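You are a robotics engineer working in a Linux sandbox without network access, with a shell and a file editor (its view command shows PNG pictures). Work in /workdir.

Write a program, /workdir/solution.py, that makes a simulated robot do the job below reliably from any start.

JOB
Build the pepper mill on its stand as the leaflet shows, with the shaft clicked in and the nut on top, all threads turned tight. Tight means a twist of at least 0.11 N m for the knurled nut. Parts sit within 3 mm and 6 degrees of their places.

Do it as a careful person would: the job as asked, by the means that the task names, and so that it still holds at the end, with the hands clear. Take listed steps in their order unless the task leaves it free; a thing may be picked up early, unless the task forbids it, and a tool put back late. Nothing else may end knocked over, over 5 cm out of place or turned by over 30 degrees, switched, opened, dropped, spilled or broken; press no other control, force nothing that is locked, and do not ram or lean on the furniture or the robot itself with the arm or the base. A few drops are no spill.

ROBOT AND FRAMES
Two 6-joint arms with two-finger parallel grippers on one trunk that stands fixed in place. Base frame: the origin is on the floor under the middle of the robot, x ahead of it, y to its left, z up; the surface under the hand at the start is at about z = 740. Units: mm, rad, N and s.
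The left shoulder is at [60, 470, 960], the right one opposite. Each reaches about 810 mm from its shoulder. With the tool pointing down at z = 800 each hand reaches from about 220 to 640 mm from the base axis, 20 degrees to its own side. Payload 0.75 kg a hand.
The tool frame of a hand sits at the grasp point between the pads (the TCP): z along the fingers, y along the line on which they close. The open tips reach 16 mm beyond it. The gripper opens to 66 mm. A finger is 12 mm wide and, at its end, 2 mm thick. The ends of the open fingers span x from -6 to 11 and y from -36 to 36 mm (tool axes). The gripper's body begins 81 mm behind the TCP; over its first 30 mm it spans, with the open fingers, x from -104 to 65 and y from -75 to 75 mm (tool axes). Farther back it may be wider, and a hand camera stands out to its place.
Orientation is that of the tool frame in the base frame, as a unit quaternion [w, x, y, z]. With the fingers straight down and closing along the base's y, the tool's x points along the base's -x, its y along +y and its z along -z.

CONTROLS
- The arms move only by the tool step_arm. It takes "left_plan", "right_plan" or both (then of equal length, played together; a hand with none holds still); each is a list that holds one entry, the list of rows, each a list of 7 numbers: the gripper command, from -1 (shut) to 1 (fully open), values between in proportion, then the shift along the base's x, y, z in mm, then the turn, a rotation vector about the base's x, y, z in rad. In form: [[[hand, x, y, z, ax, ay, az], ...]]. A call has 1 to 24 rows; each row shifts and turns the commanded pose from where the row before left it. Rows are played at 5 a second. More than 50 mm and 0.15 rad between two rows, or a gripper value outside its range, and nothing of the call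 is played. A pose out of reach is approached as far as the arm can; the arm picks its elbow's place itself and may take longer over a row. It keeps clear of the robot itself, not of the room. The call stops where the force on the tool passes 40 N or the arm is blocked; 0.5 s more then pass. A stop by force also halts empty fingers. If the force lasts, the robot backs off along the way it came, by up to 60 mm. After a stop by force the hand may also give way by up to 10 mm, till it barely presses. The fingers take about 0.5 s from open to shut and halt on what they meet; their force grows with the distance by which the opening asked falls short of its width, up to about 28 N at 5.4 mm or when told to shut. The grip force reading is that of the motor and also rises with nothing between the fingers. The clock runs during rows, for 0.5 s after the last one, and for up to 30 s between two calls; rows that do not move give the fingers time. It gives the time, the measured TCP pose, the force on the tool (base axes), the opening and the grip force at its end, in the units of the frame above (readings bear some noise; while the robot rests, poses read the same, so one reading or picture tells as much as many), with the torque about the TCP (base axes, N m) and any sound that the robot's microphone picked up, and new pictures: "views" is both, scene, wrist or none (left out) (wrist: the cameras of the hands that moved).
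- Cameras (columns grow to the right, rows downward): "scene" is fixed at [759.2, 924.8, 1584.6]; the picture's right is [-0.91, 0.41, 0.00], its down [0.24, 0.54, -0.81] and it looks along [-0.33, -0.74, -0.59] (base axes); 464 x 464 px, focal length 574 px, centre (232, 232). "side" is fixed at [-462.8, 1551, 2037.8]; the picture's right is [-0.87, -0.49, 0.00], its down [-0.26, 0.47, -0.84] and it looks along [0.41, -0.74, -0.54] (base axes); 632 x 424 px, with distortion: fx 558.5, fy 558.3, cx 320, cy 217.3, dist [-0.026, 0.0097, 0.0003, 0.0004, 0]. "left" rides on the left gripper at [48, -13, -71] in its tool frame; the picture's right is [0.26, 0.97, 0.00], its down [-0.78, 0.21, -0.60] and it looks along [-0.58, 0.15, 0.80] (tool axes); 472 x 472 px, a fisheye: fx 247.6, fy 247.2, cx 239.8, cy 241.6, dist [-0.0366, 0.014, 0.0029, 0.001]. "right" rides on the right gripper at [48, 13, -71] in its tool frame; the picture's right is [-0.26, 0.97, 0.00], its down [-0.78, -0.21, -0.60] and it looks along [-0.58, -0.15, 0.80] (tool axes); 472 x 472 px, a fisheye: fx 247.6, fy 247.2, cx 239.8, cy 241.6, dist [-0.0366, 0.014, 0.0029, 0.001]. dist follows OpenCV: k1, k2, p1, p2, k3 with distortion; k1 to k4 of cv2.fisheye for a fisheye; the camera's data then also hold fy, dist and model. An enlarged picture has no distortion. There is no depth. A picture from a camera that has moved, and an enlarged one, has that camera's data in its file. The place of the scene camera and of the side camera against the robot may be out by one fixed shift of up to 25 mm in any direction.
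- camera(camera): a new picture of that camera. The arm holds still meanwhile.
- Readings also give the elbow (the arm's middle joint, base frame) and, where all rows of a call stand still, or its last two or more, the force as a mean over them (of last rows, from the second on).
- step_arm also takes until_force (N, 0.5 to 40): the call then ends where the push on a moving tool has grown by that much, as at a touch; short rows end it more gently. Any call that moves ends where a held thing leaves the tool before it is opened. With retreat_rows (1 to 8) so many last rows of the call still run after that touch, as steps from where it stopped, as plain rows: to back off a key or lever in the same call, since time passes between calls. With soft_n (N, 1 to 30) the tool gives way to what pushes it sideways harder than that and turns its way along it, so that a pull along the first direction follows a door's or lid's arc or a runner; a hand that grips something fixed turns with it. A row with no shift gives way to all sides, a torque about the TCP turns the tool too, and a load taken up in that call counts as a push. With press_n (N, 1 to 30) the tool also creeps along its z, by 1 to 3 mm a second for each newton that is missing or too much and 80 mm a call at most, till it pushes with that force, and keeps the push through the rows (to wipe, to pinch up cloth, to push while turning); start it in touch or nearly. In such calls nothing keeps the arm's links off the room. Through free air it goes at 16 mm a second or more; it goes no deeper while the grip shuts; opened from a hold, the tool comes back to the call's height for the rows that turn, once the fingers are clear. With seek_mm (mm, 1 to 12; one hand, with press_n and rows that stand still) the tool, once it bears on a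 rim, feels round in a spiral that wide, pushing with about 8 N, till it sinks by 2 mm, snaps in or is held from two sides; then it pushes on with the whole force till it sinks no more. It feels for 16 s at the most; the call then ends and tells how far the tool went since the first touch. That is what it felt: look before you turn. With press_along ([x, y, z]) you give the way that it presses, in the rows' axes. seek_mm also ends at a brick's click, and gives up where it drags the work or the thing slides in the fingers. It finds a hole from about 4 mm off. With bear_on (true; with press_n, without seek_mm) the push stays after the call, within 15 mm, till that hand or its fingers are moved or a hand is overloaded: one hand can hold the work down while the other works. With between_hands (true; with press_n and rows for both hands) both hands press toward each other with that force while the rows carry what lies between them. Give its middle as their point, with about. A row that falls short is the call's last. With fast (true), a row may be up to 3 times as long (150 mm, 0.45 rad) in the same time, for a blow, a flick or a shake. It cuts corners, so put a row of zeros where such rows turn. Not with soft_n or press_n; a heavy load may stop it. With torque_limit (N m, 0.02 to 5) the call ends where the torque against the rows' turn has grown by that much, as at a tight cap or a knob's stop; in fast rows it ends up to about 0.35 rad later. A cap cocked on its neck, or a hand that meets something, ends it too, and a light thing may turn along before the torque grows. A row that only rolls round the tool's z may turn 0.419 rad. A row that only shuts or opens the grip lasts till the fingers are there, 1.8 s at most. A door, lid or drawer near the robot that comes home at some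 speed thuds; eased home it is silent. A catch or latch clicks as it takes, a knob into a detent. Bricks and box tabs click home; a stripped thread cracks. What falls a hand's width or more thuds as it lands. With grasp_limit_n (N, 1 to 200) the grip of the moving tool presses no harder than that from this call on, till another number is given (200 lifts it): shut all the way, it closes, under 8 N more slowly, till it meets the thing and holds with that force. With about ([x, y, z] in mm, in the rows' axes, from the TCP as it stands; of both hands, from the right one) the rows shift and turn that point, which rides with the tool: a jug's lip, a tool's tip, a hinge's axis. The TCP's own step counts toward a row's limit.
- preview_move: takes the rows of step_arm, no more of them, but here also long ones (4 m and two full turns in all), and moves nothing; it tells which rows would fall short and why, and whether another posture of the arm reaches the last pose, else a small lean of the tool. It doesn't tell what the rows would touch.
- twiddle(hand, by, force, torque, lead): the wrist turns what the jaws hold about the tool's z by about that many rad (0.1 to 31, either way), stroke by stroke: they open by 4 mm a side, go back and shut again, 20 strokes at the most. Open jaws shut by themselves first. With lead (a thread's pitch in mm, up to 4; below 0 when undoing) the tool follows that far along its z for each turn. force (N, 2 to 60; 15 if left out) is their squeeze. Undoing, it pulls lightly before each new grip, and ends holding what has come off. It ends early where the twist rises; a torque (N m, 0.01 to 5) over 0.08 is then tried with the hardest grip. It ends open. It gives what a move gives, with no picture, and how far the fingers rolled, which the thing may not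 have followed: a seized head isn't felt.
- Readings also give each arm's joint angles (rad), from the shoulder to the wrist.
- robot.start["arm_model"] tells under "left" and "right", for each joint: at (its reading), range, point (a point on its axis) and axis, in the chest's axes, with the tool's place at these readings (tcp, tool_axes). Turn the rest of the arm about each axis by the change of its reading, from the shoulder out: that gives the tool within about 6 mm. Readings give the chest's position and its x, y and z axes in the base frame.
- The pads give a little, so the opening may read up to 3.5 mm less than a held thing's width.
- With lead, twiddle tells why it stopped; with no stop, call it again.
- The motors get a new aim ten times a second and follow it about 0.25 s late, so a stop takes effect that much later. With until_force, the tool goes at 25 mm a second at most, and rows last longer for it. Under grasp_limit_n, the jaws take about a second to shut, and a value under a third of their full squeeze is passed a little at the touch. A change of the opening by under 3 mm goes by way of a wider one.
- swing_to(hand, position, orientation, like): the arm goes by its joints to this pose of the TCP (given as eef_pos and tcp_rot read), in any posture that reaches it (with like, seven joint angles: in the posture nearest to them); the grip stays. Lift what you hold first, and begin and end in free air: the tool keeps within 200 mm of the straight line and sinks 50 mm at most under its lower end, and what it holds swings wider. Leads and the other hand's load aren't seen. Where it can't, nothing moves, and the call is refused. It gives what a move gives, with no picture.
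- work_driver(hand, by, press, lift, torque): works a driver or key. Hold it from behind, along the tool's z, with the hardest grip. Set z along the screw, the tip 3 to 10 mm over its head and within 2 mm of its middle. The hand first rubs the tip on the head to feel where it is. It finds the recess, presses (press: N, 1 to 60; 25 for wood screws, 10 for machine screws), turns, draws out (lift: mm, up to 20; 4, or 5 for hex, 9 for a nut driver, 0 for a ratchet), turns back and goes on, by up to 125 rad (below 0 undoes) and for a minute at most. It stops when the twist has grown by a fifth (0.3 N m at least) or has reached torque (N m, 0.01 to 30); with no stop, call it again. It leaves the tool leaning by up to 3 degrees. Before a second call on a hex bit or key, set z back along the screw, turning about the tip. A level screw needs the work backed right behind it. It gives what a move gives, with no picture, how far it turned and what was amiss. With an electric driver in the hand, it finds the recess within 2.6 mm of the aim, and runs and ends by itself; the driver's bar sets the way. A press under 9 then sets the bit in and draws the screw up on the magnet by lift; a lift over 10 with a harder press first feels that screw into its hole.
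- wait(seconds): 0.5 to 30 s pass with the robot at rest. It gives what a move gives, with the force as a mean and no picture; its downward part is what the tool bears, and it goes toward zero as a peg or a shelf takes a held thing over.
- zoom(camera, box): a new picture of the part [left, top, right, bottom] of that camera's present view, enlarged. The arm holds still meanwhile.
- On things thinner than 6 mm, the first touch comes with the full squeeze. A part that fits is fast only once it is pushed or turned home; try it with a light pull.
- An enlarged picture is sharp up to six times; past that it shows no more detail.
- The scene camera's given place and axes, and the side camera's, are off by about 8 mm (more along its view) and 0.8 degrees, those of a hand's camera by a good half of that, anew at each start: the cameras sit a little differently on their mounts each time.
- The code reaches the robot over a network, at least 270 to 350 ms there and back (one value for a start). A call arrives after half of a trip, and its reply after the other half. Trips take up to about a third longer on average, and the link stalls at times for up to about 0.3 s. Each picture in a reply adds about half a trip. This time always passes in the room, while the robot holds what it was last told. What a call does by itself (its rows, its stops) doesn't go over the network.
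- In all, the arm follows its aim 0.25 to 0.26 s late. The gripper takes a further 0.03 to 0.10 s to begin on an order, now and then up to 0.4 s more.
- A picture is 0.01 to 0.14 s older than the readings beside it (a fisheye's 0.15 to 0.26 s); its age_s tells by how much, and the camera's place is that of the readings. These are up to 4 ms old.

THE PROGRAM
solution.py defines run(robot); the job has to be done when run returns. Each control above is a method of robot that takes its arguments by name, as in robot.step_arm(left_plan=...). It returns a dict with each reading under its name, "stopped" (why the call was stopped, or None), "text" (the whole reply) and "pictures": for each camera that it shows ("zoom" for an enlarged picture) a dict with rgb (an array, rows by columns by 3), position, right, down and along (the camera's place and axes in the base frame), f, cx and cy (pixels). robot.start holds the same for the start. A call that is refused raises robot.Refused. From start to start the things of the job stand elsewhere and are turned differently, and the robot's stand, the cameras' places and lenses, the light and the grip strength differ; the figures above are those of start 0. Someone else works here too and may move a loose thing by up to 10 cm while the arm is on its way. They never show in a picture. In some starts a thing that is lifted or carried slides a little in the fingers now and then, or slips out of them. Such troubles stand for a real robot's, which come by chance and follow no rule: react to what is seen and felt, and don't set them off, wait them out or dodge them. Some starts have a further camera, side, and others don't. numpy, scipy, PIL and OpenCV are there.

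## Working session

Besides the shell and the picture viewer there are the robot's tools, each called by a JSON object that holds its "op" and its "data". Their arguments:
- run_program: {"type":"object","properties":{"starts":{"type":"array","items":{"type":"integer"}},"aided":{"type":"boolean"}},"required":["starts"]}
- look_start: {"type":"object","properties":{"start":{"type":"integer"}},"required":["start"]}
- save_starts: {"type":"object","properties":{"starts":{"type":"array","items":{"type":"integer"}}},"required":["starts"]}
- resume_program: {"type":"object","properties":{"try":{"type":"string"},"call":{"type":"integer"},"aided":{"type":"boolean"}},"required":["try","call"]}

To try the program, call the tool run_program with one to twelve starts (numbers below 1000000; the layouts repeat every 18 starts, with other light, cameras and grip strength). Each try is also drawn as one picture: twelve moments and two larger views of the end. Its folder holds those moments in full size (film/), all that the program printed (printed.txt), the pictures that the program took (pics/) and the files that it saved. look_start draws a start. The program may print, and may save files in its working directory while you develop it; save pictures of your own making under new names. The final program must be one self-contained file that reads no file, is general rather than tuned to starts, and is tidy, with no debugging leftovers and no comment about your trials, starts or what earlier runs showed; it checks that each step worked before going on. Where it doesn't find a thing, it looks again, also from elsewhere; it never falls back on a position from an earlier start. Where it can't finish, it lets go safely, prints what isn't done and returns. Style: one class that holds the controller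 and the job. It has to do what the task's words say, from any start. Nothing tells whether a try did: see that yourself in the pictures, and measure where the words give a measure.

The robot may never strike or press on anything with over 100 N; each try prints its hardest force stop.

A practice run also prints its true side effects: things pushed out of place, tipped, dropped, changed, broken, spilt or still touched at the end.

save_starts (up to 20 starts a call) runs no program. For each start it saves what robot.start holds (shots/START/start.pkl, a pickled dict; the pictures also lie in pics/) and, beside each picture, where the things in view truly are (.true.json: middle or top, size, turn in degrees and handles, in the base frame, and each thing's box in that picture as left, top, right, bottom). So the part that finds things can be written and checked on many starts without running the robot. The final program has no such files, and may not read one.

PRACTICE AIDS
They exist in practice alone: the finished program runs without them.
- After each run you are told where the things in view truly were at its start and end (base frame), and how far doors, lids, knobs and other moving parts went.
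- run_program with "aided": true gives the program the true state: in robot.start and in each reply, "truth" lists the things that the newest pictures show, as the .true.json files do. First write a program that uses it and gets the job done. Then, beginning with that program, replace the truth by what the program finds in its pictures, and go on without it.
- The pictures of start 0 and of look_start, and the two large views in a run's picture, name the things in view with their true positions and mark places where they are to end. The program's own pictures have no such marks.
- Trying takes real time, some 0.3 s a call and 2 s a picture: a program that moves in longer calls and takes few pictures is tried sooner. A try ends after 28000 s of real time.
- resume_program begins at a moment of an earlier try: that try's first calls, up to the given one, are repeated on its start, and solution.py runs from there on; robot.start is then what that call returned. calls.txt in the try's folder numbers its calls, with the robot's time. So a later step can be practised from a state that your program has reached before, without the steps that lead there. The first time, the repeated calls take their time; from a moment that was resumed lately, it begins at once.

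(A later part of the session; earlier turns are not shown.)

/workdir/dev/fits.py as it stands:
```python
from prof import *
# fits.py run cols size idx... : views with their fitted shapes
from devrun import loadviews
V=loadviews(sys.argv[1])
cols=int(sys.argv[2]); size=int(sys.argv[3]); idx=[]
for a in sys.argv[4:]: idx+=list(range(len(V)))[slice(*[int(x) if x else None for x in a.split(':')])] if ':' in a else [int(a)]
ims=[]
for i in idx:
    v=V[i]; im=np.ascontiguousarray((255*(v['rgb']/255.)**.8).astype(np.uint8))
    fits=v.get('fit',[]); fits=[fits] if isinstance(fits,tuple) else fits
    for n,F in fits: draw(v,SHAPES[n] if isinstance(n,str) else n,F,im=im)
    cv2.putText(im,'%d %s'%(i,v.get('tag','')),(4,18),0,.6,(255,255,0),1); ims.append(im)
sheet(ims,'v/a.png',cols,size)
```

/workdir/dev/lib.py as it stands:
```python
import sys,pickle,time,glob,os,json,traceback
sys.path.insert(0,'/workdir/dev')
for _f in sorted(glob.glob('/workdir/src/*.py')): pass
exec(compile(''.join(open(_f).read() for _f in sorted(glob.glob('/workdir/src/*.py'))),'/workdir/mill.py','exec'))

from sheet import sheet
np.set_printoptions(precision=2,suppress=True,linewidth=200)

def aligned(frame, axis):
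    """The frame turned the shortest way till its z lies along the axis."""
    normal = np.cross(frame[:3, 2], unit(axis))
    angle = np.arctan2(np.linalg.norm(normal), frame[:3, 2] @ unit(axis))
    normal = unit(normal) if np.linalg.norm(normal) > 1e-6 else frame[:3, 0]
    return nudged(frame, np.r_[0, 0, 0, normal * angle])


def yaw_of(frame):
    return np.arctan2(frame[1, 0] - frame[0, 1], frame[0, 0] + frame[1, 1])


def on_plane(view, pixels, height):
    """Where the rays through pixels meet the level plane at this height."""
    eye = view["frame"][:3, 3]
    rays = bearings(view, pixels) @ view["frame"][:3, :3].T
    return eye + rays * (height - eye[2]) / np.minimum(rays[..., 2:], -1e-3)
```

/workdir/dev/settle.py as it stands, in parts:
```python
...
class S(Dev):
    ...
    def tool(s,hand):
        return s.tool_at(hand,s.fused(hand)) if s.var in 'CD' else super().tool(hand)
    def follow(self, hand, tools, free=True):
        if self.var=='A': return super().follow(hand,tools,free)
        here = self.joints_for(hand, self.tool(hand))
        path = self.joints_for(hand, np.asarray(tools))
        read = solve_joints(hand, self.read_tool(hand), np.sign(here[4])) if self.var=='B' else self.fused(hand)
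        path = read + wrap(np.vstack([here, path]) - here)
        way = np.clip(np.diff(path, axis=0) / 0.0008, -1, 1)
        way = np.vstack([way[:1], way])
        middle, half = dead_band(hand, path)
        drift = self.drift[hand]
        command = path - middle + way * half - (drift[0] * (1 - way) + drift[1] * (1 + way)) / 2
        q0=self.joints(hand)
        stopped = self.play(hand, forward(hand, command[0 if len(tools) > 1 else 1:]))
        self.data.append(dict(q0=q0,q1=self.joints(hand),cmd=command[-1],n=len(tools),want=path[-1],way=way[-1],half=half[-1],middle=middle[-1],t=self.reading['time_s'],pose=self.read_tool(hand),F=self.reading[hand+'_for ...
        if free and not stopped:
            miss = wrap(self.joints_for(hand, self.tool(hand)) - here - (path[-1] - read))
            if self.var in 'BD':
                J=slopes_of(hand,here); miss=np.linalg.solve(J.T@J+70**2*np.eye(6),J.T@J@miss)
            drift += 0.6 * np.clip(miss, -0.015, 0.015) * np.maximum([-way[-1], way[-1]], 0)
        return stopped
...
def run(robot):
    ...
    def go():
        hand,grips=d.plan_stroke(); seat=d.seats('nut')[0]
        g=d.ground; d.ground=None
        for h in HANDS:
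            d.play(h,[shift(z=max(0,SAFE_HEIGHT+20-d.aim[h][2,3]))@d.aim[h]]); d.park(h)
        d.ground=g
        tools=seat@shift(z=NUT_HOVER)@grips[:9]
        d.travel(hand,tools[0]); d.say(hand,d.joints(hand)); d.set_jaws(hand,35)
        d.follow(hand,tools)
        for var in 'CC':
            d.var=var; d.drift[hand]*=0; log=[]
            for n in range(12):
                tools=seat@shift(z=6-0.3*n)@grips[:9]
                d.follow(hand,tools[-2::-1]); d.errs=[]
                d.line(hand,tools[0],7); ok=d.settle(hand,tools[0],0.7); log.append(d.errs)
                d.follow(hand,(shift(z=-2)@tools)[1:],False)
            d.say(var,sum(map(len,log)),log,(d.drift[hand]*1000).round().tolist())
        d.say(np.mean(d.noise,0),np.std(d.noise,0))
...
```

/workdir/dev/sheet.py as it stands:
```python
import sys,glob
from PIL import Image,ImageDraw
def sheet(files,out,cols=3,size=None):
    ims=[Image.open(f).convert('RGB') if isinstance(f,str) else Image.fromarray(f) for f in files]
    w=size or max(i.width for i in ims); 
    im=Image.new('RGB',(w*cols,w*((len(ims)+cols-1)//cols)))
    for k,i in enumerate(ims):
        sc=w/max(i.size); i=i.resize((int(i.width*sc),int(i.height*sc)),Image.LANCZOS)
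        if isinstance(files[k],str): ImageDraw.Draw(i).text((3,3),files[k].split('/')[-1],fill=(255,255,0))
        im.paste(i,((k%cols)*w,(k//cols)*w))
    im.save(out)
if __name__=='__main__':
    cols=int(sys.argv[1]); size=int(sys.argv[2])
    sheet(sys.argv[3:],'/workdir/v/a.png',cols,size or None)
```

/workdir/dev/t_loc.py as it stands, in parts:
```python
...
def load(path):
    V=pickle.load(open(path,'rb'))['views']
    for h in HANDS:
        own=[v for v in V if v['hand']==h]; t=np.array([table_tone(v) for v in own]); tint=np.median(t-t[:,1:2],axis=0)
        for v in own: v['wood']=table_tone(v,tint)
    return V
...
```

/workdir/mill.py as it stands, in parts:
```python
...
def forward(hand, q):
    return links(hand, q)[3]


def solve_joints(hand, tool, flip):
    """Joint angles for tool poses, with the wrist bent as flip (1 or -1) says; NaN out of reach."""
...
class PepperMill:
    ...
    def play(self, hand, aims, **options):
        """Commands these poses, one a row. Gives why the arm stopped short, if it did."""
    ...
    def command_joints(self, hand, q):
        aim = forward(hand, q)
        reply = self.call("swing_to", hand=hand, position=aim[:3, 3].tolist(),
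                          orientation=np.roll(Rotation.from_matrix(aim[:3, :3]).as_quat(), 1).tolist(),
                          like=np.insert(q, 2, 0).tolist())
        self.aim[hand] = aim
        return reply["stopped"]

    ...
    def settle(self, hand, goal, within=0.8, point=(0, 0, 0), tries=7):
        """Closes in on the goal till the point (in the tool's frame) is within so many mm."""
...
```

```bash
cd /workdir; cat > dev/t_set.py <<'E'
from lib import *
D=pickle.load(open('/workdir/runs/033_start48/data.pkl','rb'))
r=lambda x:' '.join('%4d'%round(v*1000) for v in x)
print(r(D[3]['half']),'|',r(D[3]['middle']))
tp=0
for d in D[:60]:
    print(d['n'],'%4.1f'%(d['t']-tp),'want',r(d['want']-d['q0']),'| moved',r(d['q1']-d['q0']),'| cmd-q1',r(d['cmd']+d['middle']-d['q1'])); tp=d['t']
E
python3 dev/t_set.py
```

```text
   2   23    6    3    4    3 |    0   26    7    2    1    0
8 18.6 want  228  417 -665 -736  837 1304 | moved  229  415 -652 -735  829 1309 | cmd-q1    1   25  -19   -4   12   -2
1  1.1 want   -1    2  -13   -1    8   -5 | moved    0    7  -16    0   11   -1 | cmd-q1   -2   19  -11   -5    7   -7
1  1.0 want   -1   -5    3   -1   -3   -4 | moved    0   -3   14   -2   -9   -6 | cmd-q1   -3  -25   -5   -3    2   -3
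1  1.1 want   -1   -2  -11    1    6    2 | moved    0   -9  -16    9   14    0 | cmd-q1   -3  -18   -7   -5    0    3
1  1.0 want   -1    7    5   -8   -8    2 | moved   -2    2   16   -9  -12    6 | cmd-q1    1   26  -11   -3    4   -2
1  1.1 want    1    5  -11    1    4   -4 | moved    0    0    2   -1   -4    0 | cmd-q1    0   28  -22    0   11   -7
1  1.0 want    1    5  -13    2    8   -4 | moved    0    7  -13    0    7   -4 | cmd-q1    2   24  -17    1    9   -6
8  2.7 want -230 -404  715  754 -906 -1313 | moved -229 -400  702  741 -895 -1309 | cmd-q1   -4  -23    7   13   -9  -10
8  2.7 want  230  398 -701 -739  895 1310 | moved  229  402 -707 -738  895 1307 | cmd-q1    3   22  -11   -4    8    3
1  1.1 want    1   -4    6   -1    0    3 | moved    2    5   -9    0   12    0 | cmd-q1    2  -29    8   -5   -3    4
1  1.0 want   -1   -9   15   -1  -12    3 | moved    0    0    0    0    2    0 | cmd-q1   -2  -35   17   -6  -11    6
1  1.1 want   -1   -9   15   -1  -14    3 | moved    0   -4    7   -5   -5    7 | cmd-q1   -4  -37   19   -2  -15    1
8  2.6 want -232 -406  723  756 -916 -1318 | moved -229 -417  735  733 -929 -1303 | cmd-q1   -6  -23    4   23    2  -21
8  2.6 want  228  412 -726 -729  919 1300 | moved  229  410 -722 -730  911 1300 | cmd-q1    2   25  -17   -2    9    3
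1  1.1 want   -1    2   -4    1    8    0 | moved    0    6   -9    0    6    3 | cmd-q1   -4   20  -10    0    8   -5
1  1.0 want   -1   -4    5    1    2   -3 | moved   -2  -11   16    2    7   -7 | cmd-q1    0  -27    5   -1    3   -2
1  1.1 want    1    7  -11   -1   -5    4 | moved    0    5   -9   -3  -14    6 | cmd-q1    0   24  -14   -1   -2    1
1  1.0 want    1    2   -2    2    9   -2 | moved    0    9  -16    5   15   -2 | cmd-q1    0   16    1   -4   -1   -4
1  1.0 want    1   -7   14   -3   -6    0 | moved    0   -3    7    0   -5   -5 | cmd-q1    1  -35   16   -5   -6    3
1  1.1 want    1   -4    7   -3   -1    5 | moved    0   -7    7    0   -3    0 | cmd-q1    1  -30   14   -7   -4    6
1  1.0 want    1    3    0   -3    2    5 | moved    0    5    0   -2    3    3 | cmd-q1    2   17    7   -8    1    6
1  1.1 want    1   -2    0   -1   -1    2 | moved    0    0   -5   -3    2    4 | cmd-q1    1  -33    4   -6   -7    3
8  2.6 want -230 -403  719  754 -910 -1317 | moved -229 -408  723  745 -908 -1318 | cmd-q1   -4  -27   11    6   -8   -3
8  2.7 want  230  406 -717 -744  905 1317 | moved  227  404 -713 -737  901 1312 | cmd-q1    5   20   -6  -13    4    9
1  1.0 want    3    2   -4   -7    4    5 | moved    2    7  -15   -8    9    6 | cmd-q1    4   14    7   -9   -2    6
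1  1.1 want    1   -5   11    1   -5   -1 | moved    0   -3   12    3   -7   -7 | cmd-q1    5  -35   13   -5   -5    2
1  1.0 want    1   -2   -1   -2    2    6 | moved    0   -2   -9    0    7    1 | cmd-q1    2  -34   14  -11   -5   11
1  1.3 want    1    0    8   -2   -5    5 | moved    0    0   11   -9   -7   11 | cmd-q1    2  -23   11   -3   -3    3
1  1.0 want    1    0   -3    7    2   -6 | moved    0   -2   -7    7    3  -11 | cmd-q1    2  -33    9   -4   -5    5
1  1.0 want    1    2    4    0   -1    5 | moved    0   14  -13    2    5   -3 | cmd-q1    2    4   29   -6  -10   13
1  1.1 want    1  -12   17   -2   -6    8 | moved    2   -3   11   -3   -1    7 | cmd-q1    1  -43   27   -5  -13   11
1  1.1 want   -1   -9    6    1   -5    1 | moved    0   -4    2    0    0    3 | cmd-q1   -2  -44   30   -3  -16    7
8  2.6 want -232 -406  718  754 -913 -1318 | moved -231 -420  733  738 -915 -1302 | cmd-q1   -4  -27   14   13  -10  -13
8  2.7 want  230  415 -728 -737  909 1300 | moved  231  400 -705 -735  894 1304 | cmd-q1    3   23  -15   -7   10    6
1  1.0 want   -1   15  -23   -2   15   -4 | moved   -2    7   -9   -5    8    4 | cmd-q1   -3   25  -15   -2   11   -5
1  1.0 want    1    8  -14    3    7   -8 | moved    0    3   -5    2    4   -2 | cmd-q1    0   27  -18   -2   11   -7
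1  1.1 want    1    5   -9    1    3   -6 | moved    2    7  -13    0   10    0 | cmd-q1    3   23  -11   -1    3  -11
8  2.9 want -232 -403  717  754 -914 -1322 | moved -234 -421  740  761 -925 -1337 | cmd-q1   -1  -23    7   -8   -2    6
8  2.6 want  233  419 -734 -760  917 1332 | moved  234  423 -736 -754  917 1330 | cmd-q1    2   19  -11  -10    6    9
1  1.0 want   -1   -4    2   -6    0    2 | moved    0  -16   23   -6    3    7 | cmd-q1   -2  -30    7   -7   -2    3
1  1.1 want   -1   12  -21    0   -3   -5 | moved    0    0   -2   -1  -21    2 | cmd-q1   -3   33  -30   -2    5  -15
1  1.0 want   -1   12  -19    1   18   -7 | moved    0    9  -11    1   11   -7 | cmd-q1   -2   30  -28   -1   12  -12
8  2.7 want -232 -397  704  753 -900 -1317 | moved -231 -409  716  737 -897 -1318 | cmd-q1   -4  -22    8   15   -7  -12
8  2.8 want  230  412 -723 -737  903 1319 | moved  231  421 -740 -740  907 1323 | cmd-q1    2   20   -8   -4    5    1
1  1.0 want   -1   -9   17    3   -4   -4 | moved    0  -16   31    3   -2   -9 | cmd-q1   -5  -29    5   -1   -5   -7
1  1.1 want   -1    7  -14    0   -2    5 | moved   -2    2  -14    4  -14    9 | cmd-q1   -1   29  -16   -7    7   -1
1  1.2 want    1    5    0   -4   12   -4 | moved    0    7   -5   -4    9   -7 | cmd-q1    3   24  -11   -5   10   -6
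1  1.0 want    1   -2    5    0    3    3 | moved    2   -9   14    0    9    5 | cmd-q1    2  -25    1   -3    3   -2
1  1.0 want   -1    7   -9    0   -6   -2 | moved   -2   -3   12   -1  -18    2 | cmd-q1   -3   34  -35   -2   15  -12
1  1.3 want    1   10  -21    1   12   -4 | moved    0    8  -15    1    7   -4 | cmd-q1    1   32  -29   -1   11  -10
8  2.6 want -230 -398  706  753 -902 -1318 | moved -229 -403  707  739 -886 -1319 | cmd-q1   -4  -22    5   13   -7   -9
8  2.6 want  230  404 -712 -739  891 1320 | moved  229  410 -720 -737  888 1319 | cmd-q1    3   26  -19   -7   11    0
1  1.2 want    1   -6    8   -2    3    1 | moved    0   -1    0   -2   12   -3 | cmd-q1    4  -32   13   -7    2    3
1  1.0 want    1   -5    8    0   -9    4 | moved    0   -4    7   -1    0    0 | cmd-q1    4  -31   11   -4    0    5
1  1.1 want    1   -1    1    1   -9    4 | moved    0    0    0    3   -1    5 | cmd-q1    2  -31    5   -4   -5    3
1  1.0 want    1   -1    1   -2   -8   -1 | moved    0   -2    4   -3   -6  -10 | cmd-q1    2   -5    7   -6   -4   -1
1  1.1 want    1    1   -3    1   -2    9 | moved    0   11  -19    0   -3    7 | cmd-q1    1   19   -6   -1   -3    5
1  1.0 want    1  -10   16    1    1    2 | moved    2    0   -4    7   12   -2 | cmd-q1    0  -40   29   -8   -6    8
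1  1.1 want   -1  -10   20   -6  -11    4 | moved    0   -2    2    0    2    0 | cmd-q1    0  -44   36  -12  -16   10
8  2.7 want -232 -407  729  747 -921 -1315 | moved -232 -420  745  734 -920 -1316 | cmd-q1   -3  -27   12    8  -11   -4
```

```bash
cd /workdir; python3 - <<'E'
s=open('dev/settle.py').read()
s=s.replace("""        stopped = self.play(hand, forward(hand, command[0 if len(tools) > 1 else 1:]))
""","""        if len(tools)==1 and self.var=='E': stopped=self.command_joints(hand,command[-1])
        elif len(tools)==1 and self.var=='F':
            a=solve_joints(hand,self.aim[hand],1); stopped=self.play(hand,forward(hand,np.vstack([np.linspace(a,command[-1],5)[1:],command[-1]])))
        else: stopped = self.play(hand, forward(hand, command[0 if len(tools) > 1 else 1:]))
""").replace("for var in 'CC'","for var in 'EF'").replace("s.var in 'CD'","s.var in 'CDEF'")
open('dev/settle.py','w').write(s)
E
cp dev/settle.py solution.py
```

```text
(no output)
```

{"op": "run_program", "data": {"starts": [48,42], "aided": true}}

```text
start 48: the program ran to its end; ended at 297 s after 152 calls; force stops 0; side effects: none; picture: runs/034_start48/film.png
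truly, at the start (base frame, mm): mill stand middle [553.0, 77.0, 751.0], turned 88.0 degrees; grinding ring middle [350.0, -31.0, 747.0], turned 67.0 degrees; mill spring middle [435.0, -22.0, 751.0], turned 81.0 degrees; mill foot middle [591.0, 226.0, 760.0], turned -38.0 degrees; mill band middle [432.0, 392.0, 759.0], turned -169.0 degrees; mill waist middle [344.0, 110.0, 765.0], turned 25.0 degrees; mill window middle [585.0, 392.0, 754.0], turned -32.0 degrees; mill shoulder middle [465.0, 251.0, 763.0], turned -13.0 degrees; guide bush middle [494.0, -284.0, 758.0], turned 142.0 degrees; drive plate middle [300.0, -297.0, 746.0], turned -130.0 degrees; mill head middle [320.0, 442.0, 763.0], turned -107.0 degrees; mill shaft middle [556.0, -404.0, 850.0], turned -47.0 degrees; knurled nut middle [362.0, -253.0, 759.0], turned -65.0 degrees; mill body board middle [455.0, 410.0, 745.0], turned -90.0 degrees; mill works board middle [450.0, -246.0, 751.0], turned -87.0 degrees
truly, at the end (base frame, mm): mill stand middle [553.0, 77.0, 751.0], turned 88.0 degrees; grinding ring middle [350.0, -31.0, 747.0], turned 67.0 degrees; mill spring middle [435.0, -22.0, 751.0], turned 81.0 degrees; mill foot middle [591.0, 226.0, 760.0], turned -38.0 degrees; mill band middle [432.0, 392.0, 759.0], turned -169.0 degrees; mill waist middle [344.0, 110.0, 765.0], turned 25.0 degrees; mill window middle [585.0, 392.0, 754.0], turned -32.0 degrees; mill shoulder middle [465.0, 251.0, 763.0], turned -13.0 degrees; guide bush middle [494.0, -284.0, 758.0], turned 142.0 degrees; drive plate middle [300.0, -297.0, 746.0], turned -130.0 degrees; mill head middle [320.0, 442.0, 763.0], turned -107.0 degrees; mill shaft middle [556.0, -404.0, 850.0], turned -47.0 degrees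; knurled nut middle [362.0, -253.0, 759.0], turned -65.0 degrees; pepper mill leaflet middle [794.0, -9.0, 873.0], turned -87.0 degrees; checked napkin middle [411.0, -582.0, 755.0], its own corners [[436.0, -549.0, 741.0], [472.0, -675.0, 741.0], [437.0, -539.0, 749.0], [352.0, -487.0, 741.0]], 31% lying open; mill body board middle [455.0, 410.0, 745.0], turned -90.0 degrees

start 42: the program ran to its end; ended at 297 s after 158 calls; force stops 0; side effects: none; picture: runs/034_start42/film.png
truly, at the start (base frame, mm): mill stand middle [582.0, -17.0, 751.0], turned -94.0 degrees; grinding ring middle [587.0, -392.0, 747.0], turned -136.0 degrees; mill spring middle [500.0, -539.0, 751.0], turned -62.0 degrees; mill foot middle [493.0, 304.0, 770.0], turned -168.0 degrees; mill band middle [314.0, 369.0, 749.0], turned 65.0 degrees; mill waist middle [494.0, 394.0, 775.0], turned 75.0 degrees; mill window middle [330.0, 186.0, 754.0], turned 160.0 degrees; mill shoulder middle [312.0, -3.0, 755.0], turned 154.0 degrees; guide bush middle [326.0, -505.0, 748.0], turned 8.0 degrees; drive plate middle [485.0, -310.0, 756.0], turned -86.0 degrees; mill head middle [587.0, 308.0, 763.0], turned -13.0 degrees; mill shaft middle [498.0, -201.0, 860.0], turned -127.0 degrees; knurled nut middle [308.0, -150.0, 749.0], turned -39.0 degrees; mill works board middle [459.0, -330.0, 751.0], turned -90.0 degrees; mill body board middle [455.0, 260.0, 745.0], turned -90.0 degrees
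truly, at the end (base frame, mm): mill stand middle [582.0, -17.0, 751.0], turned -94.0 degrees; grinding ring middle [587.0, -392.0, 747.0], turned -136.0 degrees; mill spring middle [500.0, -539.0, 751.0], turned -62.0 degrees; mill foot middle [493.0, 304.0, 770.0], turned -168.0 degrees; mill band middle [314.0, 369.0, 749.0], turned 65.0 degrees; mill waist middle [494.0, 394.0, 775.0], turned 75.0 degrees; mill window middle [330.0, 186.0, 754.0], turned 160.0 degrees; mill shoulder middle [312.0, -3.0, 755.0], turned 154.0 degrees; guide bush middle [326.0, -505.0, 748.0], turned 8.0 degrees; drive plate middle [485.0, -310.0, 756.0], turned -86.0 degrees; mill head middle [587.0, 308.0, 763.0], turned -13.0 degrees; mill shaft middle [498.0, -201.0, 860.0], turned -127.0 degrees; knurled nut middle [308.0, -150.0, 749.0], turned -39.0 degrees; pepper mill leaflet middle [808.0, -84.0, 873.0], turned -90.0 degrees; mill body board middle [455.0, 260.0, 745.0], turned -90.0 degrees; mill works board middle [459.0, -330.0, 751.0], turned -90.0 degrees
```

```bash
cd /workdir; cat runs/034_start42/log.txt runs/034_start48/log.txt | cut -c1-600; sed -i 's/033_start48/034_start48/; s/D\[:60\]/D[:30]/' dev/t_set.py; python3 dev/t_set.py
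```

```text
[8 12s] right [ 0.6   0.86  0.59  0.47  1.06 -0.82]
[85 139s] E 51 [[4.0, 0.7], [1.6, 4.5, 0.9], [2.4, 2.9, 2.7, 0.7], [6.7, 1.8, 2.4, 0.8], [2.1, 1.3, 1.5, 1.1, 0.8], [1.0, 1.3, 1.7, 1.4, 3.2, 0.8], [4.3, 3.3, 4.4, 2.0, 1.4, 2.9, 1.6, 1.4], [0.4], [4.4, 1.0], [1.0, 3.8, 4.3, 1.8, 1.0, 1.2, 0.7], [1.6, 1.5, 2.1, 2.2, 4.7, 4.4, 1.7, 0.7], [0.4]] [[3.0, 2.0, 8.0, -3.0, -2.0, -2.0], [-2.0, -1.0, 0.0, -5.0, -9.0, 1.0]]
[158 296s] F 49 [[2.0, 3.4, 0.5], [3.4, 2.3, 2.9, 4.3, 3.0, 2.1, 3.4, 1.6], [1.3, 1.1, 1.2, 1.3, 1.5, 0.9, 0.8, 0.5], [0.8, 0.7], [1.4, 0.8, 0.7], [0.5], [0.5], [1.2, 1.4, 2.3, 3.6, 3.6, 1.8, 1.9, 2.2], [1.1], [0.6, 3.0, 1.3, 2.2, 3.3, 2.2, 1.8, 3.0], [1.1, 1.4, 1.3, 1.2, 0.5], [0.3]] [[0.0, 1.0, 4.0, -7.0, 2.0, -0.0], [-1.0, 1.0, -1.0, -4.0, -5.0, 4.0]]
[158 296s] [ 0.24  0.11  0.37  0.83 -0.8   0.09 -0.08  0.24 -0.08] [0.61 1.49 2.97 1.54 2.2  1.56 0.29 0.29 0.49]
[158 296s] real 203 cpu 3 mem 120
[8 12s] left [ 0.92  0.86  0.58 -0.76  1.4   1.26]
[61 109s] E 27 [[0.7], [0.7], [0.4], [1.4, 2.1, 3.2, 3.3, 3.5, 2.7, 0.3], [1.9, 1.2, 1.3, 1.2, 1.5, 0.6], [0.8], [0.7], [0.7], [0.6], [0.6], [0.6], [1.3, 3.6, 5.6, 2.0, 1.0]] [[1.0, 6.0, -0.0, 1.0, -1.0, -2.0], [-1.0, 1.0, 0.0, 3.0, 1.0, 0.0]]
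[152 297s] F 67 [[3.7, 3.6, 1.2, 3.0, 1.9, 4.8, 3.0, 2.5], [2.5, 2.8, 1.8, 1.2, 1.5, 1.3, 2.7, 0.8], [1.3, 2.7, 1.2, 2.8, 1.5, 0.7], [4.4, 1.2, 0.7, 1.0, 1.2, 1.1, 0.8], [1.0, 2.4, 2.5, 1.5, 2.4, 1.8, 3.1, 2.2], [1.2, 1.5, 2.2, 2.6, 1.8, 0.5], [1.2, 1.3, 1.6, 0.9], [1.2, 2.6, 0.6], [1.2, 0.2], [1.6, 1.7, 1.5, 1.2, 2.0, 5.2, 1.8, 3.7], [1.2, 0.8, 1.0, 1.8, 1.5, 1.1], [0.5]] [[-0.0, 11.0, -14.0, 4.0, -4.0, -6.0], [-3.0, 10.0, -2.0, 2.0, 3.0, -8.0]]
[152 297s] [-0.1  -0.03  0.44 -0.82 -0.42  1.54  0.13  0.09 -0.01] [0.79 1.55 2.9  1.01 1.94 1.51 0.34 0.39 0.42]
[152 297s] real 199 cpu 3 mem 120
   2   23    6    3    4    3 |    0   26    7    2    1    0
8 18.5 want  228  419 -667 -738  840 1305 | moved  227  416 -651 -737  829 1307 | cmd-q1    3   26  -22   -4   15    1
1  1.1 want    1    3  -16   -1   11   -2 | moved    0    7  -21    2   14   -2 | cmd-q1    2   21  -10   -7    8   -3
8  2.6 want -230 -406  720  749 -910 -1313 | moved -229 -400  712  740 -901 -1305 | cmd-q1   -3  -28   15   12  -13  -11
8  2.7 want  230  396 -706 -743  897 1306 | moved  231  393 -698 -744  894 1305 | cmd-q1    1   26  -20   -5   12    3
1  1.0 want   -1    3   -8    1    3    1 | moved    0    8  -17    2   10    5 | cmd-q1   -1   20   -8    1    4   -1
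8  2.6 want -232 -406  724  751 -914 -1318 | moved -231 -403  717  745 -906 -1323 | cmd-q1   -3  -26   14    8  -12    2
8  2.7 want  230  398 -707 -746  898 1320 | moved  229  393 -696 -743  890 1318 | cmd-q1    3   27  -22   -8   15    2
1  1.0 want    1    5  -11   -3    8    2 | moved    0   14  -30   -2   21   -2 | cmd-q1    3   16    2   -8   -1    5
8  2.6 want -230 -410  733  751 -920 -1311 | moved -229 -407  731  744 -918 -1307 | cmd-q1   -3  -25   10    9   -6   -7
8  2.7 want  230  398 -711 -746  905 1312 | moved  229  390 -698 -746  896 1313 | cmd-q1    4   27  -21   -7   13    3
1  1.0 want    1    8  -13    0    9   -1 | moved    0   10  -21    0   10    1 | cmd-q1    4   22   -8    0    7   -5
1  1.1 want    1   -2    8    0   -1   -2 | moved    2    2    7    0   -2   -8 | cmd-q1    0  -28    8   -1   -3    1
1  1.0 want   -1   -4    1    0    1    6 | moved    0   -6    4    7    9    1 | cmd-q1   -3  -24    4   -6   -2    8
1  1.1 want   -1    2   -3   -7   -8    5 | moved   -2    0   -6  -12  -14   16 | cmd-q1    0   18   -8   -2    2   -5
1  1.1 want    1    2    3    5    6  -11 | moved    0    6    6    7    5   -9 | cmd-q1    2   19    2   -2    4   -3
1  1.1 want    1   -4   -3   -2    1   -2 | moved    0   -2  -14    0    0   -7 | cmd-q1    2  -28    1   -6    1    2
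1  1.1 want    1   -2   11   -2    1    5 | moved    2   -2    8    0    2    0 | cmd-q1   -1  -27    6   -7   -1    4
8  2.7 want -232 -401  717  751 -909 -1311 | moved -231 -405  721  735 -911 -1295 | cmd-q1   -3  -22    1   15    1  -16
8  2.7 want  230  405 -717 -737  909 1300 | moved  229  398 -696 -737  895 1299 | cmd-q1    4   28  -24   -6   17    3
1  1.0 want    1    7  -21    0   14    1 | moved    2   11  -23   -1   18    2 | cmd-q1    2   21  -10   -2    8    2
1  1.1 want   -1   -4    2    1   -4   -1 | moved    0   -4    2    5   -4   -4 | cmd-q1   -2  -27    5   -5   -1    4
1  1.0 want   -1    0    0   -4    0    3 | moved    0   -5    5   -7    0    4 | cmd-q1   -2  -23    1   -3    9    2
1  1.1 want   -1    5   -5    3    0   -1 | moved   -2    9  -17    2    9    0 | cmd-q1    2   18    2   -2   -2    2
1  1.1 want    1   -4   12    1   -9   -1 | moved    2    0   10    3   -7   -2 | cmd-q1    1  -30    5   -4   -2    3
1  1.0 want   -1   -4    2   -2   -2    1 | moved    0   -7    5    2   -3    0 | cmd-q1   -2  -25    2   -8   -1    3
8  2.7 want -232 -398  710  749 -906 -1315 | moved -229 -396  700  722 -897 -1293 | cmd-q1   -5  -27   14   24  -11  -20
8  2.6 want  228  399 -701 -726  897 1295 | moved  227  391 -684 -724  891 1295 | cmd-q1    5   27  -21   -8   14    3
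1  1.0 want    1    8  -17   -2    6    0 | moved    2   12  -23   -2   13    1 | cmd-q1    3   20   -7   -7    4    2
8  2.8 want -232 -404  718  753 -914 -1318 | moved -232 -405  718  747 -918 -1317 | cmd-q1   -2  -24    3    3    2    1
8  2.8 want  231  401 -711 -747  910 1317 | moved  232  405 -714 -752  914 1317 | cmd-q1    3   17   -6   -2    3    3
```

```bash
cd /workdir; W=200 dev/lg 030_start43 | sed -n 1,40p | cut -c1-200; python3 dev/fits.py 030_start43 3 400 45 46 47
```

```text
[90 118s] CHECKPOINT ready real 938 cpu 224
[90 118s] [('stand', np.float64(0.95), np.float64(4.0)), ('shaft', np.float64(0.71), np.float64(524.0)), ('ring', np.float64(1.03), np.float64(5.0)), ('spring', np.float64(0.84), np.float64(7.0)), ('f
[98 159s] inspect stand e[-2.2 3.4 3.8] lean 0.2/0 yaw 0.2 score 1.00 0.40 left v [34, 35]
[103 167s] inspect shaft e[27.6 511.5 36.5] lean 89.8/108 score 0.25 0.14 left v [36, 37]
[109 176s] sightings shaft [([368.0, -119.0], 0.68), ([420.0, 263.0], 0.66), ([407.0, 490.0], 0.6), ([394.0, -358.0], 0.6), ([379.0, 262.0], 0.59), ([709.0, 121.0], 0.56)]
[115 214s] inspect shaft e[0.8 1.2 0.8] lean 108.7/108 score 0.87 0.42 left v [41, 42]
[115 214s] plan shaft inf left [5.47 -0. 50.5] lean 80 False
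[115 214s] relay 8.4 right [5.47 -0. 43.5] lean 100 [[-1.825161889165843e-16, -0.9935718556765875, -0.11320321376790671], [362.0, -151.16070360808533, 769.3391700882321]]
[123 256s] grasp shaft e[1.4 3.8 2.2] lean 108.3/108 score 0.34 [1. 1.9 0.6 -0.8 0.3 -0.7] right v [43]
[129 264s] at grip right [332.4 -127.3 763.] [-0.7 -1.3 -0.2 -0.3 0. -0.1] F [-2.2, -2.0, 1.1] M [0.29, -0.08, 0.02] o 23.4 0.1
[130 265s] shut right [332.4 -127.5 762.9] [-0.7 -1.6 -0.3 -0.3 0. -0.1] F [-0.2, 0.5, 1.4] M [0.13, -0.17, 0.04] o 4.3 22.8
[132 267s] in hand shaft e[4.1 3.4 2.9] lean 106.5/108 score 0.17 [-3.1 -0.5 1.1 0.2 1.2 -0.] right v [44]
[132 267s] in hand loose shaft e[3.5 3.7 5.2] lean 104.6/108 score 0.15 [-3.2 -0.4 0.7 0.2 3. 0.2] right v [45]
[135 272s] in hand shaft e[1.1 5.6 4.9] lean 98.7/98 score 0.11 [3.5 -0.2 1.8 -0.1 -2.5 0.8] right v [46]
[135 272s] in hand loose shaft e[1.5 28. -27.] lean 134.1/98 score 0.20 [-2. -0.2 1.6 0.7 -37.9 0.6] right v [47]
[141 282s] STOPPED step_arm stopped in row 1 (right hand): the force on the tool passed its limit at 40 N (the readings are from after the stop); the commanded pose is now the measured one
[141 282s] step_arm ['stops so far: 1, the hardest at 40 N', 'stopped in row 1 (right hand): the force on the tool passed its limit at 40 N (the readings are from after the stop); the commanded pose i
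[142 283s] swing_to ['stops so far: 1, the hardest at 40 N']
[143 285s] STOPPED step_arm stopped in row 6 (right hand): the force on the tool passed its limit at 40 N (the readings are from after the stop); the commanded pose is now the measured one
[143 285s] step_arm ['stops so far: 2, the hardest at 40 N', 'stopped in row 6 (right hand): the force on the tool passed its limit at 40 N (the readings are from after the stop); the commanded pose i
[144 286s] swing_to ['stops so far: 2, the hardest at 40 N']
[144 286s] set down shaft [2.3 2.8 14.1 -0. -0.8 0.2] F [-6.1, -8.9, 0.0] o 4.3 true [-84. -344. -69.] tilt 74 yaw 0.0
[145 288s] step_arm ['stops so far: 2, the hardest at 40 N']
[146 289s] step_arm ['stops so far: 2, the hardest at 40 N']
[147 291s] step_arm ['stops so far: 2, the hardest at 40 N']
[148 294s] swing_to ['stops so far: 2, the hardest at 40 N']
[149 296s] step_arm ['stops so far: 2, the hardest at 40 N']
[151 298s] swing_to ['stops so far: 2, the hardest at 40 N']
[152 300s] swing_to ['stops so far: 2, the hardest at 40 N']
[153 300s] inspect shaft e[1.6 5. 3.3] lean 96.3/97 score 0.72 0.38 right v [48, 49]
[153 300s] plan shaft 8.8 right [5.97 -0. 49.58] lean 44 True
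[153 300s] relay 4.4 right [6.05 -0. 49.37] lean 46 [[0.0, 0.0, 1.0], [362.0, -200.0, 742.9355037724789]]
[154 307s] swing_to ['stops so far: 2, the hardest at 40 N']
[155 309s] swing_to ['stops so far: 2, the hardest at 40 N']
[156 311s] swing_to ['stops so far: 2, the hardest at 40 N']
[157 312s] step_arm ['stops so far: 2, the hardest at 40 N']
[158 314s] step_arm ['stops so far: 2, the hardest at 40 N']
[159 314s] grasp shaft e[0.4 4.2 2.2] lean 97.0/97 score 0.30 [-0.4 -0.8 0.3 0.7 0.2 -0.4] right v [50]
[160 316s] step_arm ['stops so far: 2, the hardest at 40 N']
[161 318s] step_arm ['stops so far: 2, the hardest at 40 N']
```

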